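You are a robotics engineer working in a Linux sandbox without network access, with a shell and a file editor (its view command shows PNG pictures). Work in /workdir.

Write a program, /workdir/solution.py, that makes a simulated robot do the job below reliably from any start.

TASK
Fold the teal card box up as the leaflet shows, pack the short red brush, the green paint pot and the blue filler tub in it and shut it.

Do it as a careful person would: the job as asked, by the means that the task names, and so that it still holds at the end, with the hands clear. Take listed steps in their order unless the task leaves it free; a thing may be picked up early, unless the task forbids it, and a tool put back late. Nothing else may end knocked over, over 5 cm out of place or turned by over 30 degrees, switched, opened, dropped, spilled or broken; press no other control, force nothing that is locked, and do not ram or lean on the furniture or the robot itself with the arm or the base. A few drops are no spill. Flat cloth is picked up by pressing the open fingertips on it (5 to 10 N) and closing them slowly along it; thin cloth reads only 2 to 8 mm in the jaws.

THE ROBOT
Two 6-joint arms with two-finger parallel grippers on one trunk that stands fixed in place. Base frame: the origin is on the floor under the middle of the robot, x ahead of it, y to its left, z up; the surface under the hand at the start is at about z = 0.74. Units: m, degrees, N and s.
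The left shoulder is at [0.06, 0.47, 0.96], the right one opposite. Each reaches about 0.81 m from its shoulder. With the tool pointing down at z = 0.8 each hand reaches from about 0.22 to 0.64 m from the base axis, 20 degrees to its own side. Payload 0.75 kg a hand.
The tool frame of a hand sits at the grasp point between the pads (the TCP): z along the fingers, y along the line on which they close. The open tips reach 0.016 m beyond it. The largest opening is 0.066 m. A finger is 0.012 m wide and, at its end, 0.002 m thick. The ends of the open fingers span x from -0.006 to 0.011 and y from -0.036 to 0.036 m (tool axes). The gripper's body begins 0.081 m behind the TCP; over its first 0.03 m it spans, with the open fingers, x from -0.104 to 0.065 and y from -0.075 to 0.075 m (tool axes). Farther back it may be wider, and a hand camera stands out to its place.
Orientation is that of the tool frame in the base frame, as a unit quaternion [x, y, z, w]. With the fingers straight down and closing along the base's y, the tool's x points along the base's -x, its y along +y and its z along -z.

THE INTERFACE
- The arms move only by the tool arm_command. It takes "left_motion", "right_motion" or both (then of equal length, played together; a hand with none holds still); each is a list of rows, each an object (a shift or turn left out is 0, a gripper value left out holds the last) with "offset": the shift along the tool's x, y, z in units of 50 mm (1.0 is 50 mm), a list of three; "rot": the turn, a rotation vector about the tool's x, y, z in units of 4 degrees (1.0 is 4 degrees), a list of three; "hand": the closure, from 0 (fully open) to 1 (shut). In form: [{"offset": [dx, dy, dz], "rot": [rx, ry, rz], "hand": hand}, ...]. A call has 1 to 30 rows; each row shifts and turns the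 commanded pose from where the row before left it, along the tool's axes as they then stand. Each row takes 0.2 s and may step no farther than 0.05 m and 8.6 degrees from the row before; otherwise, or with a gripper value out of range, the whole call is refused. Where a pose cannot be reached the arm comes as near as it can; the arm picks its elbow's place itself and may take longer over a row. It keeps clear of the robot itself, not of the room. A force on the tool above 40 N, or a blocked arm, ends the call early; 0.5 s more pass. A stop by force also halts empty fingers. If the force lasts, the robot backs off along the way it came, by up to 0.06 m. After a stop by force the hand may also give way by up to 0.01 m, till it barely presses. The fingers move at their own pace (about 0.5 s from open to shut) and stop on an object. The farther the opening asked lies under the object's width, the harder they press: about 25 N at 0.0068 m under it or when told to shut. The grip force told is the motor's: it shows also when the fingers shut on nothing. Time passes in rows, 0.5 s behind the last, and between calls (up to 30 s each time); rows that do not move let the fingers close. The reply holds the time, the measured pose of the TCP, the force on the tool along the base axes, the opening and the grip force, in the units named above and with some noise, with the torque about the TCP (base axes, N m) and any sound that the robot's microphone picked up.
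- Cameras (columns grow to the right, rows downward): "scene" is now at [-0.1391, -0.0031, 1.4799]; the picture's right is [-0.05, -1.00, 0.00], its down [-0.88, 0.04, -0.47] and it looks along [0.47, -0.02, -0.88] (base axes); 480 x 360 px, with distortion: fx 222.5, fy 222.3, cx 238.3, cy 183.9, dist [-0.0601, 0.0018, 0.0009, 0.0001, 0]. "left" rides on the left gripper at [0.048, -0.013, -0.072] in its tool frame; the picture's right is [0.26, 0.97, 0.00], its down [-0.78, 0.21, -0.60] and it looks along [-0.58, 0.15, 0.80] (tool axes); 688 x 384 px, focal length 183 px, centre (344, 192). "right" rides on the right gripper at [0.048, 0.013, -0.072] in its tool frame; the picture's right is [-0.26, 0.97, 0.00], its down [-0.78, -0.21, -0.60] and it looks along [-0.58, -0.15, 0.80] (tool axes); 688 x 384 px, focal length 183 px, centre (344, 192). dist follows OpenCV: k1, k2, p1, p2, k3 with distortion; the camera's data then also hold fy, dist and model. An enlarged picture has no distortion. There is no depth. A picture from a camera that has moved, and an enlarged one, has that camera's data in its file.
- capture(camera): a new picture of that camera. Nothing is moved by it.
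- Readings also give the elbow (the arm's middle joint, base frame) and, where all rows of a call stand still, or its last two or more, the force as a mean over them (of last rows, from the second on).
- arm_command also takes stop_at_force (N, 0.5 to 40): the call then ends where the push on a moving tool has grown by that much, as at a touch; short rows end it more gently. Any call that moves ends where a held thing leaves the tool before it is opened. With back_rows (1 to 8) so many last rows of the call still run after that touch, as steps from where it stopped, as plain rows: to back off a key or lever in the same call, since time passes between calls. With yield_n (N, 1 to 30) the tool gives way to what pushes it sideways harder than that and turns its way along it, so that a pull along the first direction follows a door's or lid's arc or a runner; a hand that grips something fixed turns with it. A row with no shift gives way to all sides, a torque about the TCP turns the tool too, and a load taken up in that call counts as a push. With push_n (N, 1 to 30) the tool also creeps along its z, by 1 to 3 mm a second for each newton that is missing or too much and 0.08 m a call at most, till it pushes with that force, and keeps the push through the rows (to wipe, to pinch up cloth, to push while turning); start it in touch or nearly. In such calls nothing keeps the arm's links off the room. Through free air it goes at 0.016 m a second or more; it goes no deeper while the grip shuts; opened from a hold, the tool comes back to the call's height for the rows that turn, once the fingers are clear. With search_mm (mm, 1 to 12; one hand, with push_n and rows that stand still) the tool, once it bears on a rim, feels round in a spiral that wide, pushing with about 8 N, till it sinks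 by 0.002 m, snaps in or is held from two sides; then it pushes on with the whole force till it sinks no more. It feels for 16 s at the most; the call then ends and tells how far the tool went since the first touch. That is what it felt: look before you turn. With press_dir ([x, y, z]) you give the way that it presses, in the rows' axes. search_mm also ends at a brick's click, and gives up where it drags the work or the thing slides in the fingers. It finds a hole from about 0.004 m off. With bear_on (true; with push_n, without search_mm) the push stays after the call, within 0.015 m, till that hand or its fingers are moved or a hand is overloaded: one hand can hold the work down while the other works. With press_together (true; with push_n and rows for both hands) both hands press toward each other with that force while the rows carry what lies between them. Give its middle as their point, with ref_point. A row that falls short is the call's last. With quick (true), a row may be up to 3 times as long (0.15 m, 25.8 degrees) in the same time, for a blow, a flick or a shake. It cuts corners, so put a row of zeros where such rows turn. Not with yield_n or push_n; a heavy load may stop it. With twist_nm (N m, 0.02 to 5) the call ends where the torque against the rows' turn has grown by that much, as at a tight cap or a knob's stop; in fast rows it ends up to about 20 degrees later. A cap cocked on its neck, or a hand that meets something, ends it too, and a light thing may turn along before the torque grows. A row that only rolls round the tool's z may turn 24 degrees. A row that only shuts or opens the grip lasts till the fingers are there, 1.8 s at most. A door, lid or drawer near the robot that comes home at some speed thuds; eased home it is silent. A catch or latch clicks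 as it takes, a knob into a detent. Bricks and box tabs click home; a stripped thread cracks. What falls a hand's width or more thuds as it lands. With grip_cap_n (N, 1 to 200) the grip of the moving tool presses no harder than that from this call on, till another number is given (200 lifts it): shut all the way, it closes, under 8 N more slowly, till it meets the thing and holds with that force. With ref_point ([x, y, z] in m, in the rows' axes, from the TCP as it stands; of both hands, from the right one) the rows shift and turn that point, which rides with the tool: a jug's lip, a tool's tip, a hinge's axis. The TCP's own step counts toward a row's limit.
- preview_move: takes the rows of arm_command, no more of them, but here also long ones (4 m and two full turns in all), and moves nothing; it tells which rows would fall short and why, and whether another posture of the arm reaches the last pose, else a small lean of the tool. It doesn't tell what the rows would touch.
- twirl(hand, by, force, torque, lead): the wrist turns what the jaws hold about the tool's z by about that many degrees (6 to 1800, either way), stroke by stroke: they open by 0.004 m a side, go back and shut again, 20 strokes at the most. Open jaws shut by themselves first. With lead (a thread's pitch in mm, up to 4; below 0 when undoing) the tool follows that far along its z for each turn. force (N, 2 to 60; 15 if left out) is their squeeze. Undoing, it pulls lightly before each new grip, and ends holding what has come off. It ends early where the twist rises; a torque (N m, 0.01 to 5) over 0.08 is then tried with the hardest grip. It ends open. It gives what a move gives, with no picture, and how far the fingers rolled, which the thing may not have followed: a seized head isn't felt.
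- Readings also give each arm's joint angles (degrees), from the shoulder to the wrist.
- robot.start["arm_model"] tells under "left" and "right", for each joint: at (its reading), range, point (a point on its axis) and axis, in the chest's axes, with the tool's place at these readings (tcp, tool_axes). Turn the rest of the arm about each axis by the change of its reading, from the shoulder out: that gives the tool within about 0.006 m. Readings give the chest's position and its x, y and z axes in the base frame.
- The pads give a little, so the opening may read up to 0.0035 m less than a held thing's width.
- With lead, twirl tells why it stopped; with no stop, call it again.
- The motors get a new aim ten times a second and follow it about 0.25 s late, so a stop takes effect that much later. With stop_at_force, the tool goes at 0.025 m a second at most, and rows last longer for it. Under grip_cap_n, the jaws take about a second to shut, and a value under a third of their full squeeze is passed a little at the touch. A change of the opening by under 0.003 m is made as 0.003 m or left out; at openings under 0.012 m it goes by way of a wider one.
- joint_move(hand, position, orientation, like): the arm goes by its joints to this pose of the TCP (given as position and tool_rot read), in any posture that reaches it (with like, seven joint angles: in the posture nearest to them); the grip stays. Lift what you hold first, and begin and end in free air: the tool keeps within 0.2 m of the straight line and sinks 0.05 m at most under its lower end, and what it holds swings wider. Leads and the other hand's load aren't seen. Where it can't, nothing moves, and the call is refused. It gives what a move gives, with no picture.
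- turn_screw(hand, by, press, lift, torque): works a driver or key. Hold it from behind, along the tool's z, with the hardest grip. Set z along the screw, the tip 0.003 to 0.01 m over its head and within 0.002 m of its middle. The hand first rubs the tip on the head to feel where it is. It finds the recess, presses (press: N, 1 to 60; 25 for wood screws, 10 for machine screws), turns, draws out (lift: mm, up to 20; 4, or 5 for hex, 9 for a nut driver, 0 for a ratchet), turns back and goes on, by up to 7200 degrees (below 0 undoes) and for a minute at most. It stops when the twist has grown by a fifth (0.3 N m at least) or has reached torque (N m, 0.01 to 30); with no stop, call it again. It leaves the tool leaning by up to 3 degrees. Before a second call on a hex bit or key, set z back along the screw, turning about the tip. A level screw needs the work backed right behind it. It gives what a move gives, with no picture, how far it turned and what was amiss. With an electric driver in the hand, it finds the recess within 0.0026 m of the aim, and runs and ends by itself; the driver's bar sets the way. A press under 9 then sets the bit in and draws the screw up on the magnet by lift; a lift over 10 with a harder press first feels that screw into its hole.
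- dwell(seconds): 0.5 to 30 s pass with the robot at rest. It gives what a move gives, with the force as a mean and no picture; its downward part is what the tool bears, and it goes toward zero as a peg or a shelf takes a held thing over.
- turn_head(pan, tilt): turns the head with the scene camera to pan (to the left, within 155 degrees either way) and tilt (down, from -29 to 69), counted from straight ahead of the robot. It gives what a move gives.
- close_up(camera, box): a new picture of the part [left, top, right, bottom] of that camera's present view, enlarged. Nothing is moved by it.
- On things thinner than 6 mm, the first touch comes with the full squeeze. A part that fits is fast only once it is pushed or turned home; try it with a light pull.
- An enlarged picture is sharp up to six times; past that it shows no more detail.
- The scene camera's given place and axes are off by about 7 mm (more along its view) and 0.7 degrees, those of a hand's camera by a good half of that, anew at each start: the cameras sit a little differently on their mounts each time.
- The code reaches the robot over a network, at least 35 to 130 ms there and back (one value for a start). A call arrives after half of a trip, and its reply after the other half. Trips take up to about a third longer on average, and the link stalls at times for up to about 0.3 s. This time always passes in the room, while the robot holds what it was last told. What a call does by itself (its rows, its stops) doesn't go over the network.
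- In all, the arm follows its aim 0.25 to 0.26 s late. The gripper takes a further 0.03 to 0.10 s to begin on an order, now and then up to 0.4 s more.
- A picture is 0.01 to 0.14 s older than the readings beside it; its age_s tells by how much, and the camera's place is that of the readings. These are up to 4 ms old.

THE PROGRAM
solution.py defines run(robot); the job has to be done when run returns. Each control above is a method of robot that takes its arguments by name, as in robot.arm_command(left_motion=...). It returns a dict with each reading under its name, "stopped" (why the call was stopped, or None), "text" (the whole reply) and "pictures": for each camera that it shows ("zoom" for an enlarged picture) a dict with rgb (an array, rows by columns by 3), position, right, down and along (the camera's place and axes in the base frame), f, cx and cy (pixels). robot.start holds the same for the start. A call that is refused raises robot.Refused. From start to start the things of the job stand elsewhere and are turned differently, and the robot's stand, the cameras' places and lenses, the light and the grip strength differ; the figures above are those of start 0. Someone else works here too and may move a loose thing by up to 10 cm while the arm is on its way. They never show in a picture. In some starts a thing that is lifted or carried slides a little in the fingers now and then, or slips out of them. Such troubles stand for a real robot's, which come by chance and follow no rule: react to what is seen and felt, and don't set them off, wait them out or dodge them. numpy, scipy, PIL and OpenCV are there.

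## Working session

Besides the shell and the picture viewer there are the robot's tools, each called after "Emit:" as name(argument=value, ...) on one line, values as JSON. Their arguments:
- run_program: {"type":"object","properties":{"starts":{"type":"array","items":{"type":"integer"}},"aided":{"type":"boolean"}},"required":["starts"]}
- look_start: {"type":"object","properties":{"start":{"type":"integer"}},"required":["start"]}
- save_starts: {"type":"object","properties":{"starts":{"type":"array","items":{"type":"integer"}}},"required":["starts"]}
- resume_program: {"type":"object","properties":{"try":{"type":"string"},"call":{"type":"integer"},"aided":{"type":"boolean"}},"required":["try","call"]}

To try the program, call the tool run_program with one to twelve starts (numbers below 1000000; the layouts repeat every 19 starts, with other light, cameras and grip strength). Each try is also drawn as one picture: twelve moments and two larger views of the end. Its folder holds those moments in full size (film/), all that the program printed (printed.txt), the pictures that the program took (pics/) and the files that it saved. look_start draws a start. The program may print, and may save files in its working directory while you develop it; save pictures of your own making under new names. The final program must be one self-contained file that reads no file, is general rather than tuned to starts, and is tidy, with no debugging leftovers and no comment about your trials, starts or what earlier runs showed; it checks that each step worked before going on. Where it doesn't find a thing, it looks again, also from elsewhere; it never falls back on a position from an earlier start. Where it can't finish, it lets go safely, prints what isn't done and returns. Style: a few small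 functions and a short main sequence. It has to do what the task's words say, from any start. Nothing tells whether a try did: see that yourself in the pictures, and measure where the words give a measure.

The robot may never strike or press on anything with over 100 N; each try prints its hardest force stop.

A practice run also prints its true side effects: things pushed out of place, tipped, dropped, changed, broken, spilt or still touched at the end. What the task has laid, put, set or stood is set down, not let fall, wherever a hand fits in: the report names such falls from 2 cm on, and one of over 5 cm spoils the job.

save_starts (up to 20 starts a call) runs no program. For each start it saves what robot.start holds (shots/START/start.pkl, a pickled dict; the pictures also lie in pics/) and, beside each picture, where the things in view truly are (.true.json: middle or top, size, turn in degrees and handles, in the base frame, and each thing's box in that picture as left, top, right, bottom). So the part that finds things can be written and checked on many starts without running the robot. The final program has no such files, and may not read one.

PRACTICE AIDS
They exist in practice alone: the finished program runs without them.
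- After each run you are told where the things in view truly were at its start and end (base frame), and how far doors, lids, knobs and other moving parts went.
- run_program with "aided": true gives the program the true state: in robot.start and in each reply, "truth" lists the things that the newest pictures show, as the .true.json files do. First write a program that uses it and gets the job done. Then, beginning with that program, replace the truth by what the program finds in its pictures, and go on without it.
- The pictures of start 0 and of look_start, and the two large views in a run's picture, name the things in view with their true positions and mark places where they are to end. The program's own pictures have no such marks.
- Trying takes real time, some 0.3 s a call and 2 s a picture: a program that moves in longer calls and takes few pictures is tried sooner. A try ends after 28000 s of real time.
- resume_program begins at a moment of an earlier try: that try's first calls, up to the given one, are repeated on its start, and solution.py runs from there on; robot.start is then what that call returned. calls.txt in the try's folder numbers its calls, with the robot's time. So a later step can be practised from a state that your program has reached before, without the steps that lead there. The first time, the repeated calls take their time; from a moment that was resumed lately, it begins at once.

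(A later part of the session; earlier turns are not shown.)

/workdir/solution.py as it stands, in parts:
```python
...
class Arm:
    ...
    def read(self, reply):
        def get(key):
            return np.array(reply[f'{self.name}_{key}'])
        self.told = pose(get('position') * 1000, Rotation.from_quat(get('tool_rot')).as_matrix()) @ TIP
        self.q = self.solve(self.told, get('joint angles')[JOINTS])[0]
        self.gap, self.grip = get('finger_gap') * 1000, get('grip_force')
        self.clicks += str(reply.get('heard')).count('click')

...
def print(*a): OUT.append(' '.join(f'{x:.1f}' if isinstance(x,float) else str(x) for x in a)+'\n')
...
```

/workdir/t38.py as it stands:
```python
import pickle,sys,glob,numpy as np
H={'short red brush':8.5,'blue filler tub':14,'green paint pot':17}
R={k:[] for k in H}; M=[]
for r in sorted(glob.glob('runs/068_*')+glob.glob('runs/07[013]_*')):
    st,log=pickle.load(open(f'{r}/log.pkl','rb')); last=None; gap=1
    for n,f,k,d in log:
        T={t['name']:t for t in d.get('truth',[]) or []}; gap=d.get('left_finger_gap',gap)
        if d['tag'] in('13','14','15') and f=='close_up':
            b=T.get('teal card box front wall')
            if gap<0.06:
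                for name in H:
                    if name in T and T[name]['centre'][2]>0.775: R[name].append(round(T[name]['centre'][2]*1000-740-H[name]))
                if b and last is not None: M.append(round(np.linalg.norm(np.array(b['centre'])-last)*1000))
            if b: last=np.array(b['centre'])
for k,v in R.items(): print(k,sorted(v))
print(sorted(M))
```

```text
truly, at the start (base frame, m): teal card box middle [0.364, -0.127, 0.741], turned 154.0 degrees; short red brush middle [0.439, 0.121, 0.748], turned -178.0 degrees; teal card box inside top [0.363, -0.129, 0.743], turned 154.0 degrees; green paint pot middle [0.318, 0.134, 0.757], turned 29.0 degrees; blue filler tub middle [0.498, 0.192, 0.754], turned -92.0 degrees; teal card box left side middle [0.462, -0.175, 0.741], turned to 0.0 degrees (shut 90.0, open 0.0); teal card box back wall middle [0.316, -0.225, 0.741], turned to -0.0 degrees (shut 90.0, open 0.0); teal card box left back ear middle [0.415, -0.272, 0.741], turned to 0.0 degrees (shut 90.0, open 0.0); teal card box front wall middle [0.412, -0.029, 0.741], turned to -0.0 degrees (shut 90.0, open 0.0); teal card box right side middle [0.266, -0.079, 0.741], turned to 0.0 degrees (shut 90.0, open 0.0); teal card box right back ear middle [0.219, -0.177, 0.741], turned to 0.0 degrees (shut 90.0, open 0.0); teal card box left front ear middle [0.511, -0.074, 0.741], turned to -0.0 degrees (shut 90.0, open 0.0); teal card box lid middle [0.271, -0.319, 0.741], turned to 0.0 degrees (shut 90.0, open 0.0); teal card box wall top middle [0.423, -0.005, 0.741], turned to -0.0 degrees (shut 90.0, open 0.0); teal card box left lid wing middle [0.359, -0.365, 0.741], turned to 0.0 degrees (shut 90.0, open 0.0); teal card box inner wall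 middle [0.434, 0.017, 0.741], turned to 0.0 degrees (shut 90.0, open 0.0)
truly, at the end (base frame, m): teal card box middle [0.346, -0.004, 0.741], turned 170.0 degrees; teal card box inside top [0.346, -0.005, 0.743], turned 170.0 degrees; green paint pot middle [0.309, 0.013, 0.76], turned 19.0 degrees; blue filler tub middle [0.375, 0.0, 0.757], turned -105.0 degrees; leaflet middle [0.626, -0.48, 0.873], turned 90.0 degrees; teal card box back wall middle [0.331, -0.089, 0.764], turned to 90.6 degrees (shut 90.0, open 0.0); teal card box wall top middle [0.36, 0.079, 0.787], turned to 84.4 degrees (shut 90.0, open 0.0); teal card box right back ear middle [0.272, -0.075, 0.764], turned to 90.1 degrees (shut 90.0, open 0.0); teal card box front wall middle [0.361, 0.082, 0.764], turned to 89.4 degrees (shut 90.0, open 0.0); teal card box inner wall middle [0.359, 0.075, 0.765], turned to 94.7 degrees (shut 90.0, open 0.0); teal card box lid flap middle [0.359, 0.072, 0.762], turned to 88.6 degrees (shut 90.0, open 0.0); teal card box lid middle [0.345, -0.008, 0.783], turned to 91.7 degrees (shut 90.0, open 0.0)
truly, parts that move: teal card box left side turns from 90 (shut) to 0 (open) degrees: 0 at the start, 0 to 145 on the way, 89.4 at the end; teal card box back wall turns from 90 (shut) to 0 (open) degrees: -0 at the start, -0.4 to 90.6 on the way, 90.6 at the end; teal card box left back ear turns from 90 (shut) to 0 (open) degrees: 0 at the start, -24.9 to 153 on the way, 91.2 at the end; teal card box front wall turns from 90 (shut) to 0 (open) degrees: -0 at the start, -0 to 90.5 on the way, 89.4 at the end; teal card box right side turns from 90 (shut) to 0 (open) degrees: 0 at the start, 0 to 152.2 on the way, 90.1 at the end; teal card box right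 back ear turns from 90 (shut) to 0 (open) degrees: 0 at the start, -50.4 to 151.4 on the way, 90.1 at the end; teal card box left front ear turns from 90 (shut) to 0 (open) degrees: -0 at the start, -24.9 to 144 on the way, 89.6 at the end; teal card box lid turns from 90 (shut) to 0 (open) degrees: 0 at the start, -0.6 to 91.7 on the way, 91.7 at the end

start 241: the program ran to its end; ended at 1014 s after 505 calls; force stops 0; side effects: none; picture: runs/074_start241/film.png
truly, at the start (base frame, m): teal card box middle [0.373, -0.129, 0.741], turned 176.0 degrees; short red brush middle [0.351, 0.24, 0.748], turned -40.0 degrees; teal card box inside top [0.373, -0.13, 0.743], turned 176.0 degrees; green paint pot middle [0.451, 0.106, 0.757], turned -49.0 degrees; blue filler tub middle [0.454, 0.214, 0.754], turned 169.0 degrees; teal card box right front ear middle [0.271, -0.01, 0.741], turned to -0.0 degrees (shut 90.0, open 0.0); teal card box right side middle [0.264, -0.122, 0.741], turned to 0.0 degrees (shut 90.0, open 0.0); teal card box front wall middle [0.379, -0.02, 0.741], turned to -0.0 degrees (shut 90.0, open 0.0); teal card box wall top middle [0.381, 0.006, 0.741], turned to -0.0 degrees (shut 90.0, open 0.0); teal card box inner wall middle [0.383, 0.032, 0.741], turned to 0.0 degrees (shut 90.0, open 0.0); teal card box right back ear middle [0.257, -0.23, 0.741], turned to 0.0 degrees (shut 90.0, open 0.0); teal card box back wall middle [0.366, -0.238, 0.741], turned to -0.0 degrees (shut 90.0, open 0.0); teal card box left front ear middle [0.488, -0.024, 0.741], turned to -0.0 degrees (shut 90.0, open 0.0); teal card box left side middle [0.482, -0.135, 0.741], turned to 0.0 degrees (shut 90.0, open 0.0); leaflet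 middle [0.628, 0.066, 0.873], turned -84.0 degrees; teal card box left back ear middle [0.475, -0.244, 0.741], turned to 0.0 degrees (shut 90.0, open 0.0)
truly, at the end (base frame, m): teal card box middle [0.333, 0.0, 0.741], turned 174.0 degrees; teal card box inside top [0.332, -0.002, 0.743], turned 174.0 degrees; green paint pot middle [0.297, 0.016, 0.76], turned -56.0 degrees; leaflet middle [0.626, -0.43, 0.873], turned 90.0 degrees; teal card box back wall middle [0.323, -0.086, 0.764], turned to 90.5 degrees (shut 90.0, open 0.0); teal card box wall top middle [0.342, 0.083, 0.787], turned to 82.3 degrees (shut 90.0, open 0.0); teal card box front wall middle [0.342, 0.086, 0.764], turned to 89.4 degrees (shut 90.0, open 0.0); teal card box right back ear middle [0.263, -0.076, 0.764], turned to 90.1 degrees (shut 90.0, open 0.0); teal card box inner wall middle [0.341, 0.079, 0.765], turned to 96.7 degrees (shut 90.0, open 0.0); teal card box lid flap middle [0.341, 0.076, 0.762], turned to 88.7 degrees (shut 90.0, open 0.0); teal card box lid middle [0.332, -0.005, 0.783], turned to 91.7 degrees (shut 90.0, open 0.0)
truly, parts that move: teal card box right front ear turns from 90 (shut) to 0 (open) degrees: -0 at the start, -46.5 to 151 on the way, 89.6 at the end; teal card box right side turns from 90 (shut) to 0 (open) degrees: 0 at the start, 0 to 151.1 on the way, 89.7 at the end; teal card box front wall turns from 90 (shut) to 0 (open) degrees: -0 at the start, -0.1 to 90.5 on the way, 89.4 at the end; teal card box wall top turns from 90 (shut) to 0 (open) degrees: -0 at the start, -0 to 98.4 on the way, 82.3 at the end; teal card box inner wall turns from 90 (shut) to 0 (open) degrees: 0 at the start, 0 to 107.3 on the way, 96.7 at the end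; teal card box right back ear turns from 90 (shut) to 0 (open) degrees: 0 at the start, -46.5 to 151.1 on the way, 90.1 at the end; teal card box back wall turns from 90 (shut) to 0 (open) degrees: -0 at the start, -0.7 to 90.6 on the way, 90.5 at the end; teal card box left front ear turns from 90 (shut) to 0 (open) degrees: -0 at the start, -28 to 145.4 on the way, 89.6 at the end

start 242: the program ran to its end; ended at 1012 s after 511 calls; force stops 0; side effects: none; picture: runs/074_start242/film.png
truly, at the start (base frame, m): teal card box middle [0.42, -0.146, 0.741], turned 179.0 degrees; short red brush middle [0.347, 0.243, 0.748], turned 152.0 degrees; teal card box inside top [0.42, -0.148, 0.743], turned 179.0 degrees; green paint pot middle [0.54, 0.153, 0.757], turned 14.0 degrees; blue filler tub middle [0.32, 0.125, 0.754], turned -90.0 degrees; teal card box right side middle [0.311, -0.144, 0.741], turned to 0.0 degrees (shut 90.0, open 0.0); teal card box right front ear middle [0.313, -0.033, 0.741], turned to -0.0 degrees (shut 90.0, open 0.0); teal card box front wall middle [0.422, -0.037, 0.741], turned to -0.0 degrees (shut 90.0, open 0.0); teal card box wall top middle [0.422, -0.011, 0.741], turned to -0.0 degrees (shut 90.0, open 0.0); teal card box right back ear middle [0.309, -0.253, 0.741], turned to 0.0 degrees (shut 90.0, open 0.0); teal card box inner wall middle [0.422, 0.014, 0.741], turned to 0.0 degrees (shut 90.0, open 0.0); teal card box back wall middle [0.418, -0.255, 0.741], turned to -0.0 degrees (shut 90.0, open 0.0); teal card box left side middle [0.529, -0.148, 0.741], turned to 0.0 degrees (shut 90.0, open 0.0); teal card box left front ear middle [0.531, -0.036, 0.741], turned to -0.0 degrees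 (shut 90.0, open 0.0); teal card box left back ear middle [0.527, -0.257, 0.741], turned to 0.0 degrees (shut 90.0, open 0.0); teal card box right lid wing middle [0.317, -0.361, 0.741], turned to 0.0 degrees (shut 90.0, open 0.0)
truly, at the end (base frame, m): teal card box middle [0.338, -0.026, 0.741], turned 170.0 degrees; teal card box inside top [0.338, -0.028, 0.743], turned 170.0 degrees; green paint pot middle [0.303, -0.007, 0.76], turned 3.0 degrees; teal card box back wall middle [0.323, -0.111, 0.764], turned to 90.5 degrees (shut 90.0, open 0.0); teal card box right back ear middle [0.263, -0.097, 0.764], turned to 90.0 degrees (shut 90.0, open 0.0); teal card box wall top middle [0.353, 0.056, 0.787], turned to 82.0 degrees (shut 90.0, open 0.0); leaflet middle [0.676, -0.38, 0.873], turned 90.0 degrees; teal card box front wall middle [0.353, 0.059, 0.764], turned to 89.4 degrees (shut 90.0, open 0.0); teal card box inner wall middle [0.352, 0.052, 0.765], turned to 97.0 degrees (shut 90.0, open 0.0); teal card box lid flap middle [0.351, 0.049, 0.762], turned to 88.6 degrees (shut 90.0, open 0.0); teal card box lid middle [0.337, -0.031, 0.783], turned to 91.8 degrees (shut 90.0, open 0.0); teal card box left lid wing middle [0.419, -0.043, 0.766], turned to 87.6 degrees (shut 90.0, open 0.0); teal card box left side middle [0.423, -0.041, 0.764], turned to 89.9 degrees (shut 90.0, open 0.0); teal card box right lid wing middle [0.256, -0.014, 0.766], turned to 87.6 degrees (shut 90.0, open 0.0); teal card box right side middle [0.253, -0.011, 0.764], turned to 89.4 degrees (shut 90.0, open 0.0)
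truly, parts that move: teal card box right side turns from 90 (shut) to 0 (open) degrees: 0 at the start, 0 to 147.2 on the way, 89.4 at the end; teal card box right front ear turns from 90 (shut) to 0 (open) degrees: -0 at the start, -30.4 to 149.7 on the way, 89.6 at the end; teal card box front wall turns from 90 (shut) to 0 (open) degrees: -0 at the start, -0.1 to 90.5 on the way, 89.4 at the end; teal card box wall top turns from 90 (shut) to 0 (open) degrees: -0 at the start, -0 to 98.6 on the way, 82 at the end; teal card box right back ear turns from 90 (shut) to 0 (open) degrees: 0 at the start, -30.4 to 148.5 on the way, 90 at the end; teal card box inner wall turns from 90 (shut) to 0 (open) degrees: 0 at the start, 0 to 108.7 on the way, 97 at the end; teal card box back wall turns from 90 (shut) to 0 (open) degrees: -0 at the start, -0.5 to 90.6 on the way, 90.5 at the end; teal card box left side turns from 90 (shut) to 0 (open) degrees: 0 at the start, 0 to 158.3 on the way, 89.9 at the end
```

```bash
cd /workdir && cp -r src old/src_074 && ./sm 074 | tail -40 && ./mk final && wc -l solution.py && awk 'length>128' solution.py | head; grep -n "dev\|truth\|pickle\|open(" solution.py | head
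```

```text
    [474] look err [-2.  -7.6 -0.2] moved [-0.8  1.3 -0.6] L=88(92) B=96(91);
    ALL DONE box [346.   -3.6  -0.3] [-0.1 -0.2 -9.9] F=89 T=84 I=95 B=91 L=92 FL=89 fS=89? fF=90 fB=91 fW=88? nS= 
#### runs/074_start241
1(6.0)  2(31.8)
    pin height -0.6
    [67] look err [-0.3  0.1  0.1] moved [18.9 -4.  -3.5]
    pin height -1.5 3(159.0)
    pin height 0.4 fS=89(87) fF=-17(-13) fB=-15(-13);  4(224.5)
    pin height 0.7
    pin height 0.8 nS=89(90) nF=-22(-23) nB=-22(-23);  5(305.3)
    pin height 0.3 fF=84(86) nF=86(89);  6(379.0)
    pin height 0.3 F=48(48);  7(425.2)
    pin height 0.3 F=87(89);  8(474.0) fB=91(89) nB=91(90);  9(545.9)
    pin height 0.8 fW=58(59); fW=63(59);  10(628.1)
    pin height 0.6 nW=63(65); nW=63(65);  11(711.9)
    pin height 0.6 FL=81(83);  12(785.4) L=0(0) B=44(42);  13(844.2)
    carried [0.344, -0.029, 0.814] [346.5 -32.1 808. ] [349.  -34.  808.8] [ 0.3 -0.1 -0.1] 14(868.8)
    carried [0.383, 0.027, 0.821] [385.3  23.3 811.2] [388.6  23.5 813.3] [ 0.4  0.  -0.2] 15(891.8)
    carried [0.31, 0.027, 0.822] [312.2  24.9 811.1] [314.   24.5 812.8] [ 0.2 -0.  -0.1] 16(914.4) L=87(92) B=97(90);
    ALL DONE box [332.6  -0.2  -0.4] [-0.1 -0.2 -6.3] F=89 T=82 I=97 B=90 L=92 FL=89 fS=89? fF=90 fB=90 fW=88? nS= 
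#### runs/074_start242
1(5.8)  2(35.1)
    pin height -0.2
    [70] look err [-0.4  0.2 -0. ] moved [28.6 -8.7 -6.6]
    pin height -1.2 3(163.7)
    pin height 0.2 fS=94(94) fF=-38(-37) fB=-39(-37);  4(228.8)
    pin height 0.6
    pin height 0.5 nS=87(88) nF=-14(-14) nB=-13(-14);  5(311.5)
    pin height 0.3 fF=86(88) nF=85(88);  6(385.0)
    pin height 0.4 F=47(48);  7(431.1)
    pin height 0.2 F=86(90);  8(476.2) fB=93(91) nB=90(88);  9(547.5)
    pin height -0.1 fW=9(62); fW=63(62);  10(629.0)
    pin height 0.3 nW=58(61); nW=57(61);  11(711.0)
    pin height -0.1 FL=84(84);  12(782.3) L=0(0) B=44(42);  13(841.2)
    carried [0.353, -0.034, 0.818] [352.7 -31.3 808.7] [352.3 -32.2 808.8] [-0.2 -0.7  0.1] 14(866.2)
    carried [0.386, 0.021, 0.82] [388.1  24.2 812.3] [391.2  25.2 813.3] [-0.2  1.3 -0.2] 15(889.4)
    carried [0.318, 0.024, 0.823] [316.3  25.8 812.4] [316.3  24.7 812.8] [-0.1  0.2  0.1] 16(911.9)
    [479] look err [ 2.9  7.2 -0.3] moved [ 3.3 12.   0.2]
    [484] look err [-2.5  7.4  0.4] moved [-5.   0.5  0.8] L=87(92) B=98(90);
    ALL DONE box [338.  -26.3  -0.3] [ -0.   0. -10.] F=89 T=82 I=97 B=90 L=92 FL=89 fS=90? fF=90 fB=90 fW=88? nS= 
1485 solution.py
```

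```bash
cd /workdir && ./bi 074 | tail -40; python3 t38.py 074 2>&1 | tail -30
```

```text
start231:  |3: 27 |4: 27 |5: |8: |9: 24 |10: 25 |11: 32 DONE
start232:  |3: 23 |4: 23 |5: |8: |9: 23 |10: 26 |11: 26 DONE
start233:  |3: 26 |4: 26 |5: |8: |9: 25 |10: 27 |11: 32 DONE
start234:  |3: 26 |4: 26 |5: |8: |9: 28 |10: 25 |11: 30 DONE
start235:  |3: 26 |4: 24 |5: |8: |9: 28 |10: 25 |11: 29 DONE
start236:  |3: 24 |4: 25 |5: |8: |9: 25 |10: 26 |11: 27 DONE
start237:  |3: 23 |4: 24 |5: |8: |9: 26 |10: 24 |11: 30 DONE
start238:  |3: 25 |4: 23 |5: |8: |9: 29 |10: 24 |11: 31 DONE
start239:  |3: 29 |4: 23 |5: |8: |9: 28 |10: 26 |11: 30 DONE
start240:  |3: 26 |4: 26 |5: |8: |9: 26 |10: 21 |11: 27 DONE
start241:  |3: 28 |4: 23 |5: |8: |9: 28 |10: 22 |11: 30 DONE
start242:  |3: 25 |4: 25 |5: |8: |9: 24 |10: 26 |11: 25 DONE
short red brush [48, 48, 50, 52, 52, 54, 54, 54, 54, 54, 54, 54, 54, 54, 54, 54, 54, 54, 54, 54, 54, 54, 54, 56, 56, 56, 56]
blue filler tub [50, 51, 52, 52, 52, 52, 52, 52, 52, 53, 53, 53, 54, 54, 54, 54, 54, 54, 54, 54, 55, 55, 57, 58]
green paint pot [51, 52, 52, 52, 52, 52, 53, 53, 53, 53, 53, 53, 53, 53, 54, 54, 54, 54, 54, 54, 54, 55, 56, 56]
[0, 0, 0, 0, 0, 0, 0, 0, 0, 0, 0, 0, 0, 0, 0, 0, 0, 0, 0, 0, 0, 0, 0, 0, 0, 0, 0, 0, 0, 0, 0, 0, 0, 0, 0, 0, 0, 0, 0, 0, 0, 0, 0, 0, 0, 0, 0, 0, 0, 0, 0, 0, 0, 0, 0, 0, 0, 0, 0, 0, 0, 0, 0, 0, 0, 0, 0, 0, 0, 0, 0, 0, 0, 0, 0, 0, 0, 0, 0, 0, 0, 0, 0, 0, 0, 0, 0, 0, 0, 0, 0, 0, 0, 0, 0, 0, 0, 0, 0, 0, 0, 0, 0, 0, 0, 0, 0, 0, 0, 0, 0, 0, 0, 0, 0, 0, 0, 0, 0, 0, 0, 0, 0, 0, 0, 0, 0, 0, 0, 0, 0, 0, 0, 0, 0, 0, 0, 0, 0, 0, 0, 0, 0, 0, 0, 0, 0, 0, 0, 0, 0, 0, 0, 0, 0, 0, 0, 0, 0, 0, 0, 0, 0, 0, 0, 0, 0, 0, 0, 0, 0, 0, 0, 0, 0, 0, 0, 0, 0, 0, 0, 0, 0, 0, 0, 0, 0, 0, 0, 0, 0, 0, 0, 0, 0, 0, 0, 0, 0, 0, 0, 0, 0, 0, 0, 0, 0, 0, 0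, 0, 0, 0, 0, 0, 0, 0, 0, 0, 0, 0, 0, 0, 0, 0, 0, 0, 0, 0, 0, 0, 0, 0, 0, 0, 0, 0, 0, 0, 0, 0, 0, 0, 0, 0, 1, 1, 2, 140, 143]
```

```bash
cd /workdir && cp solution.py old/final_075.py && python3 -c "import ast;ast.parse(open('solution.py').read());print('ok')"
```

```text
ok
```

Emit:
run_program(starts=[243,244,245,246,247,248,249,250,251,252,253,254])

```text
start 243: the program ran to its end; ended at 996 s after 491 calls; force stops 0; side effects: none; picture: runs/075_start243/film.png
truly, at the start (base frame, m): teal card box middle [0.304, -0.222, 0.741], turned -180.0 degrees; short red brush middle [0.445, 0.223, 0.748], turned -140.0 degrees; teal card box inside top [0.304, -0.224, 0.743], turned -180.0 degrees; green paint pot middle [0.389, 0.054, 0.757], turned -138.0 degrees; blue filler tub middle [0.291, 0.141, 0.754], turned -22.0 degrees; teal card box left side middle [0.413, -0.221, 0.741], turned to 0.0 degrees (shut 90.0, open 0.0); teal card box front wall middle [0.303, -0.113, 0.741], turned to -0.0 degrees (shut 90.0, open 0.0); teal card box back wall middle [0.304, -0.331, 0.741], turned to -0.0 degrees (shut 90.0, open 0.0); teal card box left front ear middle [0.412, -0.109, 0.741], turned to -0.0 degrees (shut 90.0, open 0.0); teal card box left back ear middle [0.413, -0.33, 0.741], turned to 0.0 degrees (shut 90.0, open 0.0); teal card box wall top middle [0.302, -0.087, 0.741], turned to -0.0 degrees (shut 90.0, open 0.0); teal card box right side middle [0.194, -0.223, 0.741], turned to 0.0 degrees (shut 90.0, open 0.0); teal card box inner wall middle [0.302, -0.062, 0.741], turned to 0.0 degrees (shut 90.0, open 0.0); teal card box right front ear middle [0.194, -0.111, 0.741], turned to -0.0 degrees (shut 90.0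, open 0.0); teal card box right back ear middle [0.196, -0.332, 0.741], turned to 0.0 degrees (shut 90.0, open 0.0); teal card box lid middle [0.305, -0.435, 0.741], turned to 0.0 degrees (shut 90.0, open 0.0)
truly, at the end (base frame, m): teal card box middle [0.332, -0.015, 0.741], turned 170.0 degrees; short red brush middle [0.32, -0.058, 0.751], turned 169.0 degrees; teal card box inside top [0.332, -0.016, 0.743], turned 170.0 degrees; green paint pot middle [0.303, 0.007, 0.76], turned -148.0 degrees; leaflet middle [0.626, -0.48, 0.873], turned 90.0 degrees; teal card box back wall middle [0.317, -0.1, 0.764], turned to 90.5 degrees (shut 90.0, open 0.0); teal card box wall top middle [0.347, 0.068, 0.787], turned to 82.5 degrees (shut 90.0, open 0.0); teal card box front wall middle [0.348, 0.071, 0.764], turned to 89.4 degrees (shut 90.0, open 0.0); teal card box inner wall middle [0.347, 0.064, 0.765], turned to 96.5 degrees (shut 90.0, open 0.0); teal card box lid flap middle [0.346, 0.061, 0.762], turned to 88.6 degrees (shut 90.0, open 0.0); teal card box lid middle [0.331, -0.019, 0.783], turned to 91.8 degrees (shut 90.0, open 0.0); teal card box left lid wing middle [0.413, -0.032, 0.766], turned to 87.6 degrees (shut 90.0, open 0.0); teal card box left side middle [0.418, -0.03, 0.764], turned to 89.4 degrees (shut 90.0, open 0.0)
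truly, parts that move: teal card box left side turns from 90 (shut) to 0 (open) degrees: 0 at the start, 0 to 148.8 on the way, 89.4 at the end; teal card box front wall turns from 90 (shut) to 0 (open) degrees: -0 at the start, -0.1 to 90.6 on the way, 89.4 at the end; teal card box back wall turns from 90 (shut) to 0 (open) degrees: -0 at the start, -0.3 to 90.6 on the way, 90.5 at the end; teal card box left front ear turns from 90 (shut) to 0 (open) degrees: -0 at the start, -37.3 to 147.2 on the way, 89.6 at the end; teal card box left back ear turns from 90 (shut) to 0 (open) degrees: 0 at the start, -37.2 to 149.7 on the way, 90 at the end; teal card box wall top turns from 90 (shut) to 0 (open) degrees: -0 at the start, -0 to 98.5 on the way, 82.5 at the end; teal card box right side turns from 90 (shut) to 0 (open) degrees: 0 at the start, 0 to 146.6 on the way, 88.8 at the end; teal card box inner wall turns from 90 (shut) to 0 (open) degrees: 0 at the start, 0 to 107 on the way, 96.5 at the end
The box is folded, packed and shut.

start 244: the program ran to its end; ended at 1006 s after 490 calls; force stops 0; side effects: none; picture: runs/075_start244/film.png
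truly, at the start (base frame, m): teal card box middle [0.342, -0.238, 0.741], turned 147.0 degrees; short red brush middle [0.292, 0.065, 0.748], turned 132.0 degrees; teal card box inside top [0.341, -0.239, 0.743], turned 147.0 degrees; green paint pot middle [0.444, 0.054, 0.757], turned 99.0 degrees; blue filler tub middle [0.436, 0.201, 0.754], turned -65.0 degrees; teal card box right side middle [0.25, -0.179, 0.741], turned to 0.0 degrees (shut 90.0, open 0.0); teal card box right front ear middle [0.311, -0.085, 0.741], turned to -0.0 degrees (shut 90.0, open 0.0); teal card box front wall middle [0.401, -0.146, 0.741], turned to -0.0 degrees (shut 90.0, open 0.0); teal card box wall top middle [0.415, -0.125, 0.741], turned to -0.0 degrees (shut 90.0, open 0.0); teal card box inner wall middle [0.429, -0.103, 0.741], turned to 0.0 degrees (shut 90.0, open 0.0); teal card box right back ear middle [0.191, -0.27, 0.741], turned to 0.0 degrees (shut 90.0, open 0.0); teal card box back wall middle [0.282, -0.33, 0.741], turned to -0.0 degrees (shut 90.0, open 0.0); teal card box left side middle [0.433, -0.297, 0.741], turned to 0.0 degrees (shut 90.0, open 0.0); teal card box left front ear middle [0.494, -0.204, 0.741], turned to -0.0 degrees (shut 90.0, open 0.0); teal card box left back ear middle [0.374, -0.388, 0.741], turned to 0.0 degrees (shut 90.0, open 0.0); teal card box right lid wing middle [0.14, -0.365, 0.741], turned to 0.0 degrees (shut 90.0, open 0.0)
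truly, at the end (base frame, m): teal card box middle [0.336, -0.022, 0.741], turned 170.0 degrees; teal card box inside top [0.335, -0.023, 0.743], turned 170.0 degrees; green paint pot middle [0.302, -0.003, 0.76], turned 89.0 degrees; blue filler tub middle [0.367, -0.015, 0.757], turned -77.0 degrees; teal card box back wall middle [0.321, -0.107, 0.764], turned to 90.5 degrees (shut 90.0, open 0.0); teal card box right back ear middle [0.261, -0.093, 0.764], turned to 90.1 degrees (shut 90.0, open 0.0); leaflet middle [0.626, -0.53, 0.873], turned 90.0 degrees; teal card box wall top middle [0.35, 0.061, 0.787], turned to 82.8 degrees (shut 90.0, open 0.0); teal card box front wall middle [0.351, 0.064, 0.764], turned to 89.4 degrees (shut 90.0, open 0.0); teal card box inner wall middle [0.349, 0.057, 0.765], turned to 96.2 degrees (shut 90.0, open 0.0); teal card box lid flap middle [0.349, 0.053, 0.762], turned to 89.0 degrees (shut 90.0, open 0.0); teal card box lid middle [0.335, -0.026, 0.783], turned to 91.8 degrees (shut 90.0, open 0.0); teal card box left lid wing middle [0.417, -0.038, 0.766], turned to 87.6 degrees (shut 90.0, open 0.0); teal card box left side middle [0.421, -0.037, 0.764], turned to 89.7 degrees (shut 90.0, open 0.0); teal card box right lid wing middle [0.254, -0.01, 0.766], turned to 87.6 degrees (shut 90.0, open 0.0); teal card box right side middle [0.25, -0.007, 0.764], turned to 89.7 degrees (shut 90.0, open 0.0)
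truly, parts that move: teal card box right side turns from 90 (shut) to 0 (open) degrees: 0 at the start, 0 to 151.1 on the way, 89.7 at the end; teal card box right front ear turns from 90 (shut) to 0 (open) degrees: -0 at the start, -46.3 to 150.9 on the way, 89.6 at the end; teal card box front wall turns from 90 (shut) to 0 (open) degrees: -0 at the start, -0 to 90.7 on the way, 89.4 at the end; teal card box wall top turns from 90 (shut) to 0 (open) degrees: -0 at the start, -0 to 98.5 on the way, 82.8 at the end; teal card box inner wall turns from 90 (shut) to 0 (open) degrees: 0 at the start, 0 to 109.4 on the way, 96.2 at the end; teal card box right back ear turns from 90 (shut) to 0 (open) degrees: 0 at the start, -46.2 to 151.1 on the way, 90.1 at the end; teal card box back wall turns from 90 (shut) to 0 (open) degrees: -0 at the start, -0.4 to 90.6 on the way, 90.5 at the end; teal card box left side turns from 90 (shut) to 0 (open) degrees: 0 at the start, 0 to 151.7 on the way, 89.7 at the end
The box is folded, packed and shut.

start 245: the program ran to its end; ended at 957 s after 468 calls; force stops 0; side effects: none; picture: runs/075_start245/film.png
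truly, at the start (base frame, m): teal card box middle [0.345, -0.006, 0.741], turned 164.0 degrees; short red brush middle [0.398, 0.197, 0.749], turned -150.0 degrees; teal card box inside top [0.345, -0.008, 0.743], turned 164.0 degrees; green paint pot middle [0.378, 0.315, 0.757], turned 104.0 degrees; blue filler tub middle [0.299, 0.372, 0.754], turned -104.0 degrees; teal card box back wall middle [0.316, -0.111, 0.741], turned to -0.0 degrees (shut 90.0, open 0.0); teal card box left side middle [0.451, -0.036, 0.741], turned to 0.0 degrees (shut 90.0, open 0.0); teal card box right side middle [0.24, 0.023, 0.741], turned to 0.0 degrees (shut 90.0, open 0.0); teal card box front wall middle [0.375, 0.099, 0.741], turned to -0.0 degrees (shut 90.0, open 0.0); teal card box left back ear middle [0.421, -0.14, 0.741], turned to 0.0 degrees (shut 90.0, open 0.0); teal card box right back ear middle [0.211, -0.081, 0.741], turned to 0.0 degrees (shut 90.0, open 0.0); teal card box wall top middle [0.382, 0.124, 0.741], turned to -0.0 degrees (shut 90.0, open 0.0); teal card box left front ear middle [0.48, 0.072, 0.741], turned to 0.0 degrees (shut 90.0, open 0.0); leaflet middle [0.592, 0.241, 0.873], turned -86.0 degrees; teal card box right front ear middle [0.27, 0.131, 0.741], turned to 0.0 degrees (shut 90.0, open 0.0); teal card box inner wall middle [0.389, 0.149, 0.741], turned to -0.0 degrees (shut 90.0, open 0.0)
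truly, at the end (base frame, m): teal card box middle [0.347, 0.003, 0.741], turned 169.0 degrees; green paint pot middle [0.312, 0.025, 0.76], turned 93.0 degrees; leaflet middle [0.583, -0.331, 0.873], turned 89.0 degrees; leaflet middle [0.593, 0.241, 0.873], turned -86.0 degrees; teal card box wall top middle [0.362, 0.085, 0.787], turned to 84.0 degrees (shut 90.0, open 0.0); teal card box back wall middle [0.331, -0.082, 0.764], turned to 90.5 degrees (shut 90.0, open 0.0); teal card box front wall middle [0.362, 0.088, 0.764], turned to 89.4 degrees (shut 90.0, open 0.0); teal card box inner wall middle [0.361, 0.081, 0.765], turned to 95.1 degrees (shut 90.0, open 0.0); teal card box lid flap middle [0.361, 0.078, 0.765], turned to 89.7 degrees (shut 90.0, open 0.0); teal card box right back ear middle [0.271, -0.068, 0.764], turned to 90.0 degrees (shut 90.0, open 0.0); teal card box right side middle [0.261, 0.018, 0.764], turned to 89.2 degrees (shut 90.0, open 0.0); teal card box right lid wing middle [0.265, 0.016, 0.767], turned to 87.5 degrees (shut 90.0, open 0.0); teal card box lid middle [0.346, -0.002, 0.785], turned to 90.7 degrees (shut 90.0, open 0.0)
truly, parts that move: teal card box back wall turns from 90 (shut) to 0 (open) degrees: -0 at the start, -0.6 to 90.6 on the way, 90.5 at the end; teal card box left side turns from 90 (shut) to 0 (open) degrees: 0 at the start, 0 to 150 on the way, 89.2 at the end; teal card box right side turns from 90 (shut) to 0 (open) degrees: 0 at the start, 0 to 150.1 on the way, 89.2 at the end; teal card box front wall turns from 90 (shut) to 0 (open) degrees: -0 at the start, -0.1 to 90.5 on the way, 89.4 at the end; teal card box left back ear turns from 90 (shut) to 0 (open) degrees: 0 at the start, -41.8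 to 152.3 on the way, 90.1 at the end; teal card box right back ear turns from 90 (shut) to 0 (open) degrees: 0 at the start, -42.7 to 150.3 on the way, 90 at the end; teal card box wall top turns from 90 (shut) to 0 (open) degrees: -0 at the start, -0 to 98.3 on the way, 84 at the end; teal card box left front ear turns from 90 (shut) to 0 (open) degrees: 0 at the start, -41.8 to 147.7 on the way, 89.6 at the end
The box is folded, packed and shut.

start 246: the program ran to its end; ended at 957 s after 464 calls; force stops 0; side effects: none; picture: runs/075_start246/film.png
truly, at the start (base frame, m): teal card box middle [0.347, -0.2, 0.741], turned -166.0 degrees; short red brush middle [0.348, 0.285, 0.748], turned -93.0 degrees; teal card box inside top [0.348, -0.201, 0.743], turned -166.0 degrees; green paint pot middle [0.447, 0.266, 0.757], turned 2.0 degrees; blue filler tub middle [0.388, 0.102, 0.754], turned 6.0 degrees; teal card box front wall middle [0.322, -0.093, 0.741], turned to -0.0 degrees (shut 90.0, open 0.0); teal card box wall top middle [0.315, -0.068, 0.741], turned to -0.0 degrees (shut 90.0, open 0.0); teal card box inner wall middle [0.309, -0.044, 0.741], turned to 0.0 degrees (shut 90.0, open 0.0); teal card box left front ear middle [0.427, -0.065, 0.741], turned to -0.0 degrees (shut 90.0, open 0.0); teal card box right front ear middle [0.215, -0.117, 0.741], turned to -0.0 degrees (shut 90.0, open 0.0); teal card box left side middle [0.453, -0.174, 0.741], turned to 0.0 degrees (shut 90.0, open 0.0); teal card box right side middle [0.241, -0.225, 0.741], turned to 0.0 degrees (shut 90.0, open 0.0); teal card box back wall middle [0.373, -0.306, 0.741], turned to -0.0 degrees (shut 90.0, open 0.0); leaflet middle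 [0.633, 0.082, 0.873], turned -88.0 degrees; teal card box left back ear middle [0.479, -0.28, 0.741], turned to 0.0 degrees (shut 90.0, open 0.0); teal card box right back ear middle [0.267, -0.331, 0.741], turned to 0.0 degrees (shut 90.0, open 0.0)
truly, at the end (base frame, m): teal card box middle [0.336, 0.007, 0.741], turned 174.0 degrees; teal card box inside top [0.336, 0.005, 0.743], turned 174.0 degrees; green paint pot middle [0.298, 0.023, 0.76], turned -6.0 degrees; leaflet middle [0.626, -0.43, 0.873], turned 90.0 degrees; teal card box wall top middle [0.345, 0.09, 0.787], turned to 83.1 degrees (shut 90.0, open 0.0); teal card box front wall middle [0.345, 0.093, 0.764], turned to 89.4 degrees (shut 90.0, open 0.0); teal card box back wall middle [0.327, -0.079, 0.764], turned to 90.5 degrees (shut 90.0, open 0.0); teal card box inner wall middle [0.344, 0.086, 0.765], turned to 96.0 degrees (shut 90.0, open 0.0); teal card box lid flap middle [0.344, 0.083, 0.763], turned to 89.1 degrees (shut 90.0, open 0.0); teal card box right side middle [0.25, 0.016, 0.764], turned to 90.1 degrees (shut 90.0, open 0.0); teal card box lid middle [0.335, 0.002, 0.784], turned to 91.3 degrees (shut 90.0, open 0.0); teal card box right lid wing middle [0.253, 0.014, 0.767], turned to 87.7 degrees (shut 90.0, open 0.0)
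truly, parts that move: teal card box front wall turns from 90 (shut) to 0 (open) degrees: -0 at the start, -0.1 to 90.6 on the way, 89.4 at the end; teal card box wall top turns from 90 (shut) to 0 (open) degrees: -0 at the start, -0 to 98.4 on the way, 83.1 at the end; teal card box inner wall turns from 90 (shut) to 0 (open) degrees: 0 at the start, 0 to 108.3 on the way, 96 at the end; teal card box left front ear turns from 90 (shut) to 0 (open) degrees: -0 at the start, -27.9 to 143.7 on the way, 89.6 at the end; teal card box right front ear turns from 90 (shut) to 0 (open) degrees: -0 at the start, -56.8 to 152.6 on the way, 89.6 at the end; teal card box left side turns from 90 (shut) to 0 (open) degrees: 0 at the start, 0 to 146.6 on the way, 89.3 at the end; teal card box right side turns from 90 (shut) to 0 (open) degrees: 0 at the start, 0 to 154 on the way, 90.1 at the end; teal card box back wall turns from 90 (shut) to 0 (open) degrees: -0 at the start, -0.3 to 90.6 on the way, 90.5 at the end
The box is folded, packed and shut.

start 247: the program ran to its end; ended at 965 s after 464 calls; force stops 0; side effects: none; picture: runs/075_start247/film.png
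truly, at the start (base frame, m): teal card box middle [0.324, -0.05, 0.741], turned -160.0 degrees; short red brush middle [0.38, 0.311, 0.748], turned -38.0 degrees; teal card box inside top [0.325, -0.051, 0.743], turned -160.0 degrees; green paint pot middle [0.413, 0.16, 0.757], turned 0.0 degrees; blue filler tub middle [0.491, 0.271, 0.754], turned 42.0 degrees; teal card box right side middle [0.222, -0.087, 0.741], turned to 0.0 degrees (shut 90.0, open 0.0); teal card box back wall middle [0.362, -0.152, 0.741], turned to 0.0 degrees (shut 90.0, open 0.0); teal card box right back ear middle [0.259, -0.189, 0.741], turned to 0.0 degrees (shut 90.0, open 0.0); teal card box front wall middle [0.287, 0.053, 0.742], turned to 0.0 degrees (shut 90.0, open 0.0); teal card box right front ear middle [0.183, 0.018, 0.742], turned to 0.0 degrees (shut 90.0, open 0.0); teal card box wall top middle [0.278, 0.077, 0.742], turned to -0.0 degrees (shut 90.0, open 0.0); teal card box left side middle [0.427, -0.012, 0.741], turned to 0.0 degrees (shut 90.0, open 0.0); teal card box inner wall middle [0.269, 0.101, 0.742], turned to -0.0 degrees (shut 90.0, open 0.0); teal card box left back ear middle [0.464, -0.114, 0.742], turned to 0.0 degrees (shut 90.0, open 0.0); teal card box left front ear middle [0.388, 0.093, 0.742], turned to -0.0 degrees (shut 90.0, open 0.0); teal card box lid middle [0.398, -0.25, 0.742], turned to 0.0 degrees (shut 90.0, open 0.0)
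truly, at the end (base frame, m): teal card box middle [0.348, -0.012, 0.741], turned 171.0 degrees; teal card box inside top [0.348, -0.014, 0.743], turned 171.0 degrees; green paint pot middle [0.314, 0.007, 0.76], turned -10.0 degrees; leaflet middle [0.626, -0.38, 0.873], turned 90.0 degrees; teal card box back wall middle [0.334, -0.098, 0.764], turned to 90.5 degrees (shut 90.0, open 0.0); teal card box right back ear middle [0.274, -0.085, 0.764], turned to 90.0 degrees (shut 90.0, open 0.0); teal card box wall top middle [0.361, 0.07, 0.787], turned to 83.1 degrees (shut 90.0, open 0.0); teal card box front wall middle [0.362, 0.073, 0.764], turned to 89.4 degrees (shut 90.0, open 0.0); teal card box inner wall middle [0.361, 0.066, 0.765], turned to 95.9 degrees (shut 90.0, open 0.0); teal card box lid flap middle [0.36, 0.063, 0.762], turned to 88.6 degrees (shut 90.0, open 0.0); teal card box lid middle [0.347, -0.017, 0.783], turned to 91.8 degrees (shut 90.0, open 0.0); teal card box left lid wing middle [0.429, -0.028, 0.766], turned to 87.6 degrees (shut 90.0, open 0.0); teal card box left side middle [0.434, -0.026, 0.764], turned to 89.6 degrees (shut 90.0, open 0.0)
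truly, parts that move: teal card box right side turns from 90 (shut) to 0 (open) degrees: 0 at the start, 0 to 146.7 on the way, 88.8 at the end; teal card box back wall turns from 90 (shut) to 0 (open) degrees: 0 at the start, -0.3 to 90.6 on the way, 90.5 at the end; teal card box right back ear turns from 90 (shut) to 0 (open) degrees: 0 at the start, -28.3 to 148.7 on the way, 90 at the end; teal card box front wall turns from 90 (shut) to 0 (open) degrees: 0 at the start, -0.1 to 90.6 on the way, 89.4 at the end; teal card box right front ear turns from 90 (shut) to 0 (open) degrees: 0 at the start, -28.3 to 149.6 on the way, 89.6 at the end; teal card box wall top turns from 90 (shut) to 0 (open) degrees: -0 at the start, -0 to 98.5 on the way, 83.1 at the end; teal card box left side turns from 90 (shut) to 0 (open) degrees: 0 at the start, 0 to 150.4 on the way, 89.6 at the end; teal card box inner wall turns from 90 (shut) to 0 (open) degrees: -0 at the start, -0 to 106.8 on the way, 95.9 at the end
The box is folded, packed and shut.

start 248: the program ran to its end; ended at 267 s after 134 calls; force stops 0; side effects: none; picture: runs/075_start248/film.png
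truly, at the start (base frame, m): teal card box middle [0.436, -0.287, 0.741], turned 176.0 degrees; short red brush middle [0.428, 0.09, 0.748], turned -137.0 degrees; teal card box inside top [0.436, -0.289, 0.743], turned 176.0 degrees; green paint pot middle [0.549, -0.044, 0.757], turned 83.0 degrees; blue filler tub middle [0.458, -0.015, 0.754], turned -176.0 degrees; teal card box back wall middle [0.428, -0.396, 0.741], turned to -0.0 degrees (shut 90.0, open 0.0); teal card box left side middle [0.545, -0.294, 0.741], turned to 0.0 degrees (shut 90.0, open 0.0); teal card box left back ear middle [0.537, -0.403, 0.741], turned to 0.0 degrees (shut 90.0, open 0.0); teal card box right side middle [0.327, -0.28, 0.741], turned to 0.0 degrees (shut 90.0, open 0.0); teal card box right back ear middle [0.32, -0.388, 0.741], turned to 0.0 degrees (shut 90.0, open 0.0); teal card box front wall middle [0.443, -0.178, 0.741], turned to -0.0 degrees (shut 90.0, open 0.0); teal card box left front ear middle [0.552, -0.183, 0.741], turned to -0.0 degrees (shut 90.0, open 0.0); teal card box wall top middle [0.445, -0.152, 0.741], turned to -0.0 degrees (shut 90.0, open 0.0); teal card box lid middle [0.421, -0.5, 0.741], turned to 0.0 degrees (shut 90.0, open 0.0); teal card box left lid wing middle [0.52, -0.509, 0.741], turned to 0.0 degrees (shut 90.0, open 0.0); teal card box right front ear middle [0.335, -0.168, 0.741], turned to -0.0 degrees (shut 90.0, open 0.0)
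truly, at the end (base frame, m): teal card box middle [0.436, -0.287, 0.741], turned 176.0 degrees; short red brush middle [0.428, 0.09, 0.748], turned -137.0 degrees; teal card box inside top [0.436, -0.289, 0.743], turned 176.0 degrees; green paint pot middle [0.549, -0.044, 0.757], turned 83.0 degrees; blue filler tub middle [0.458, -0.015, 0.754], turned -176.0 degrees; teal card box right back ear middle [0.32, -0.388, 0.741], turned to 0.0 degrees (shut 90.0, open 0.0); teal card box right lid wing middle [0.322, -0.496, 0.741], turned to 0.0 degrees (shut 90.0, open 0.0); teal card box back wall middle [0.428, -0.396, 0.741], turned to -0.0 degrees (shut 90.0, open 0.0); teal card box lid middle [0.421, -0.5, 0.741], turned to 0.0 degrees (shut 90.0, open 0.0); teal card box right side middle [0.327, -0.28, 0.741], turned to 0.0 degrees (shut 90.0, open 0.0); teal card box lid flap middle [0.415, -0.599, 0.741], turned to 0.0 degrees (shut 90.0, open 0.0); teal card box left lid wing middle [0.52, -0.509, 0.741], turned to 0.0 degrees (shut 90.0, open 0.0); teal card box left back ear middle [0.537, -0.403, 0.741], turned to 0.0 degrees (shut 90.0, open 0.0); teal card box right front ear middle [0.335, -0.168, 0.741], turned to -0.0 degrees (shut 90.0, open 0.0); teal card box left side middle [0.545, -0.294, 0.741], turned to 0.0 degrees (shut 90.0, open 0.0); teal card box front wall middle [0.443, -0.178, 0.741], turned to -0.0 degrees (shut 90.0, open 0.0)
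truly, parts that move: teal card box back wall turns from 90 (shut) to 0 (open) degrees: -0 at the start, -0 to -0 on the way, -0 at the end; teal card box left side turns from 90 (shut) to 0 (open) degrees: 0 at the start, 0 to 0 on the way, 0 at the end; teal card box left back ear turns from 90 (shut) to 0 (open) degrees: 0 at the start, 0 to 0 on the way, 0 at the end; teal card box right side turns from 90 (shut) to 0 (open) degrees: 0 at the start, 0 to 0 on the way, 0 at the end; teal card box right back ear turns from 90 (shut) to 0 (open) degrees: 0 at the start, 0 to 0 on the way, 0 at the end; teal card box front wall turns from 90 (shut) to 0 (open) degrees: -0 at the start, -0 to -0 on the way, -0 at the end; teal card box left front ear turns from 90 (shut) to 0 (open) degrees: -0 at the start, -0 to -0 on the way, -0 at the end; teal card box wall top turns from 90 (shut) to 0 (open) degrees: -0 at the start, -0 to -0 on the way, -0 at the end
putting the green pot aside: the left hand cannot reach [555. -47. 750.]
putting the green pot aside: the left hand cannot reach [554. -47. 750.]
putting the green pot aside: the left hand cannot reach [555. -47. 750.]
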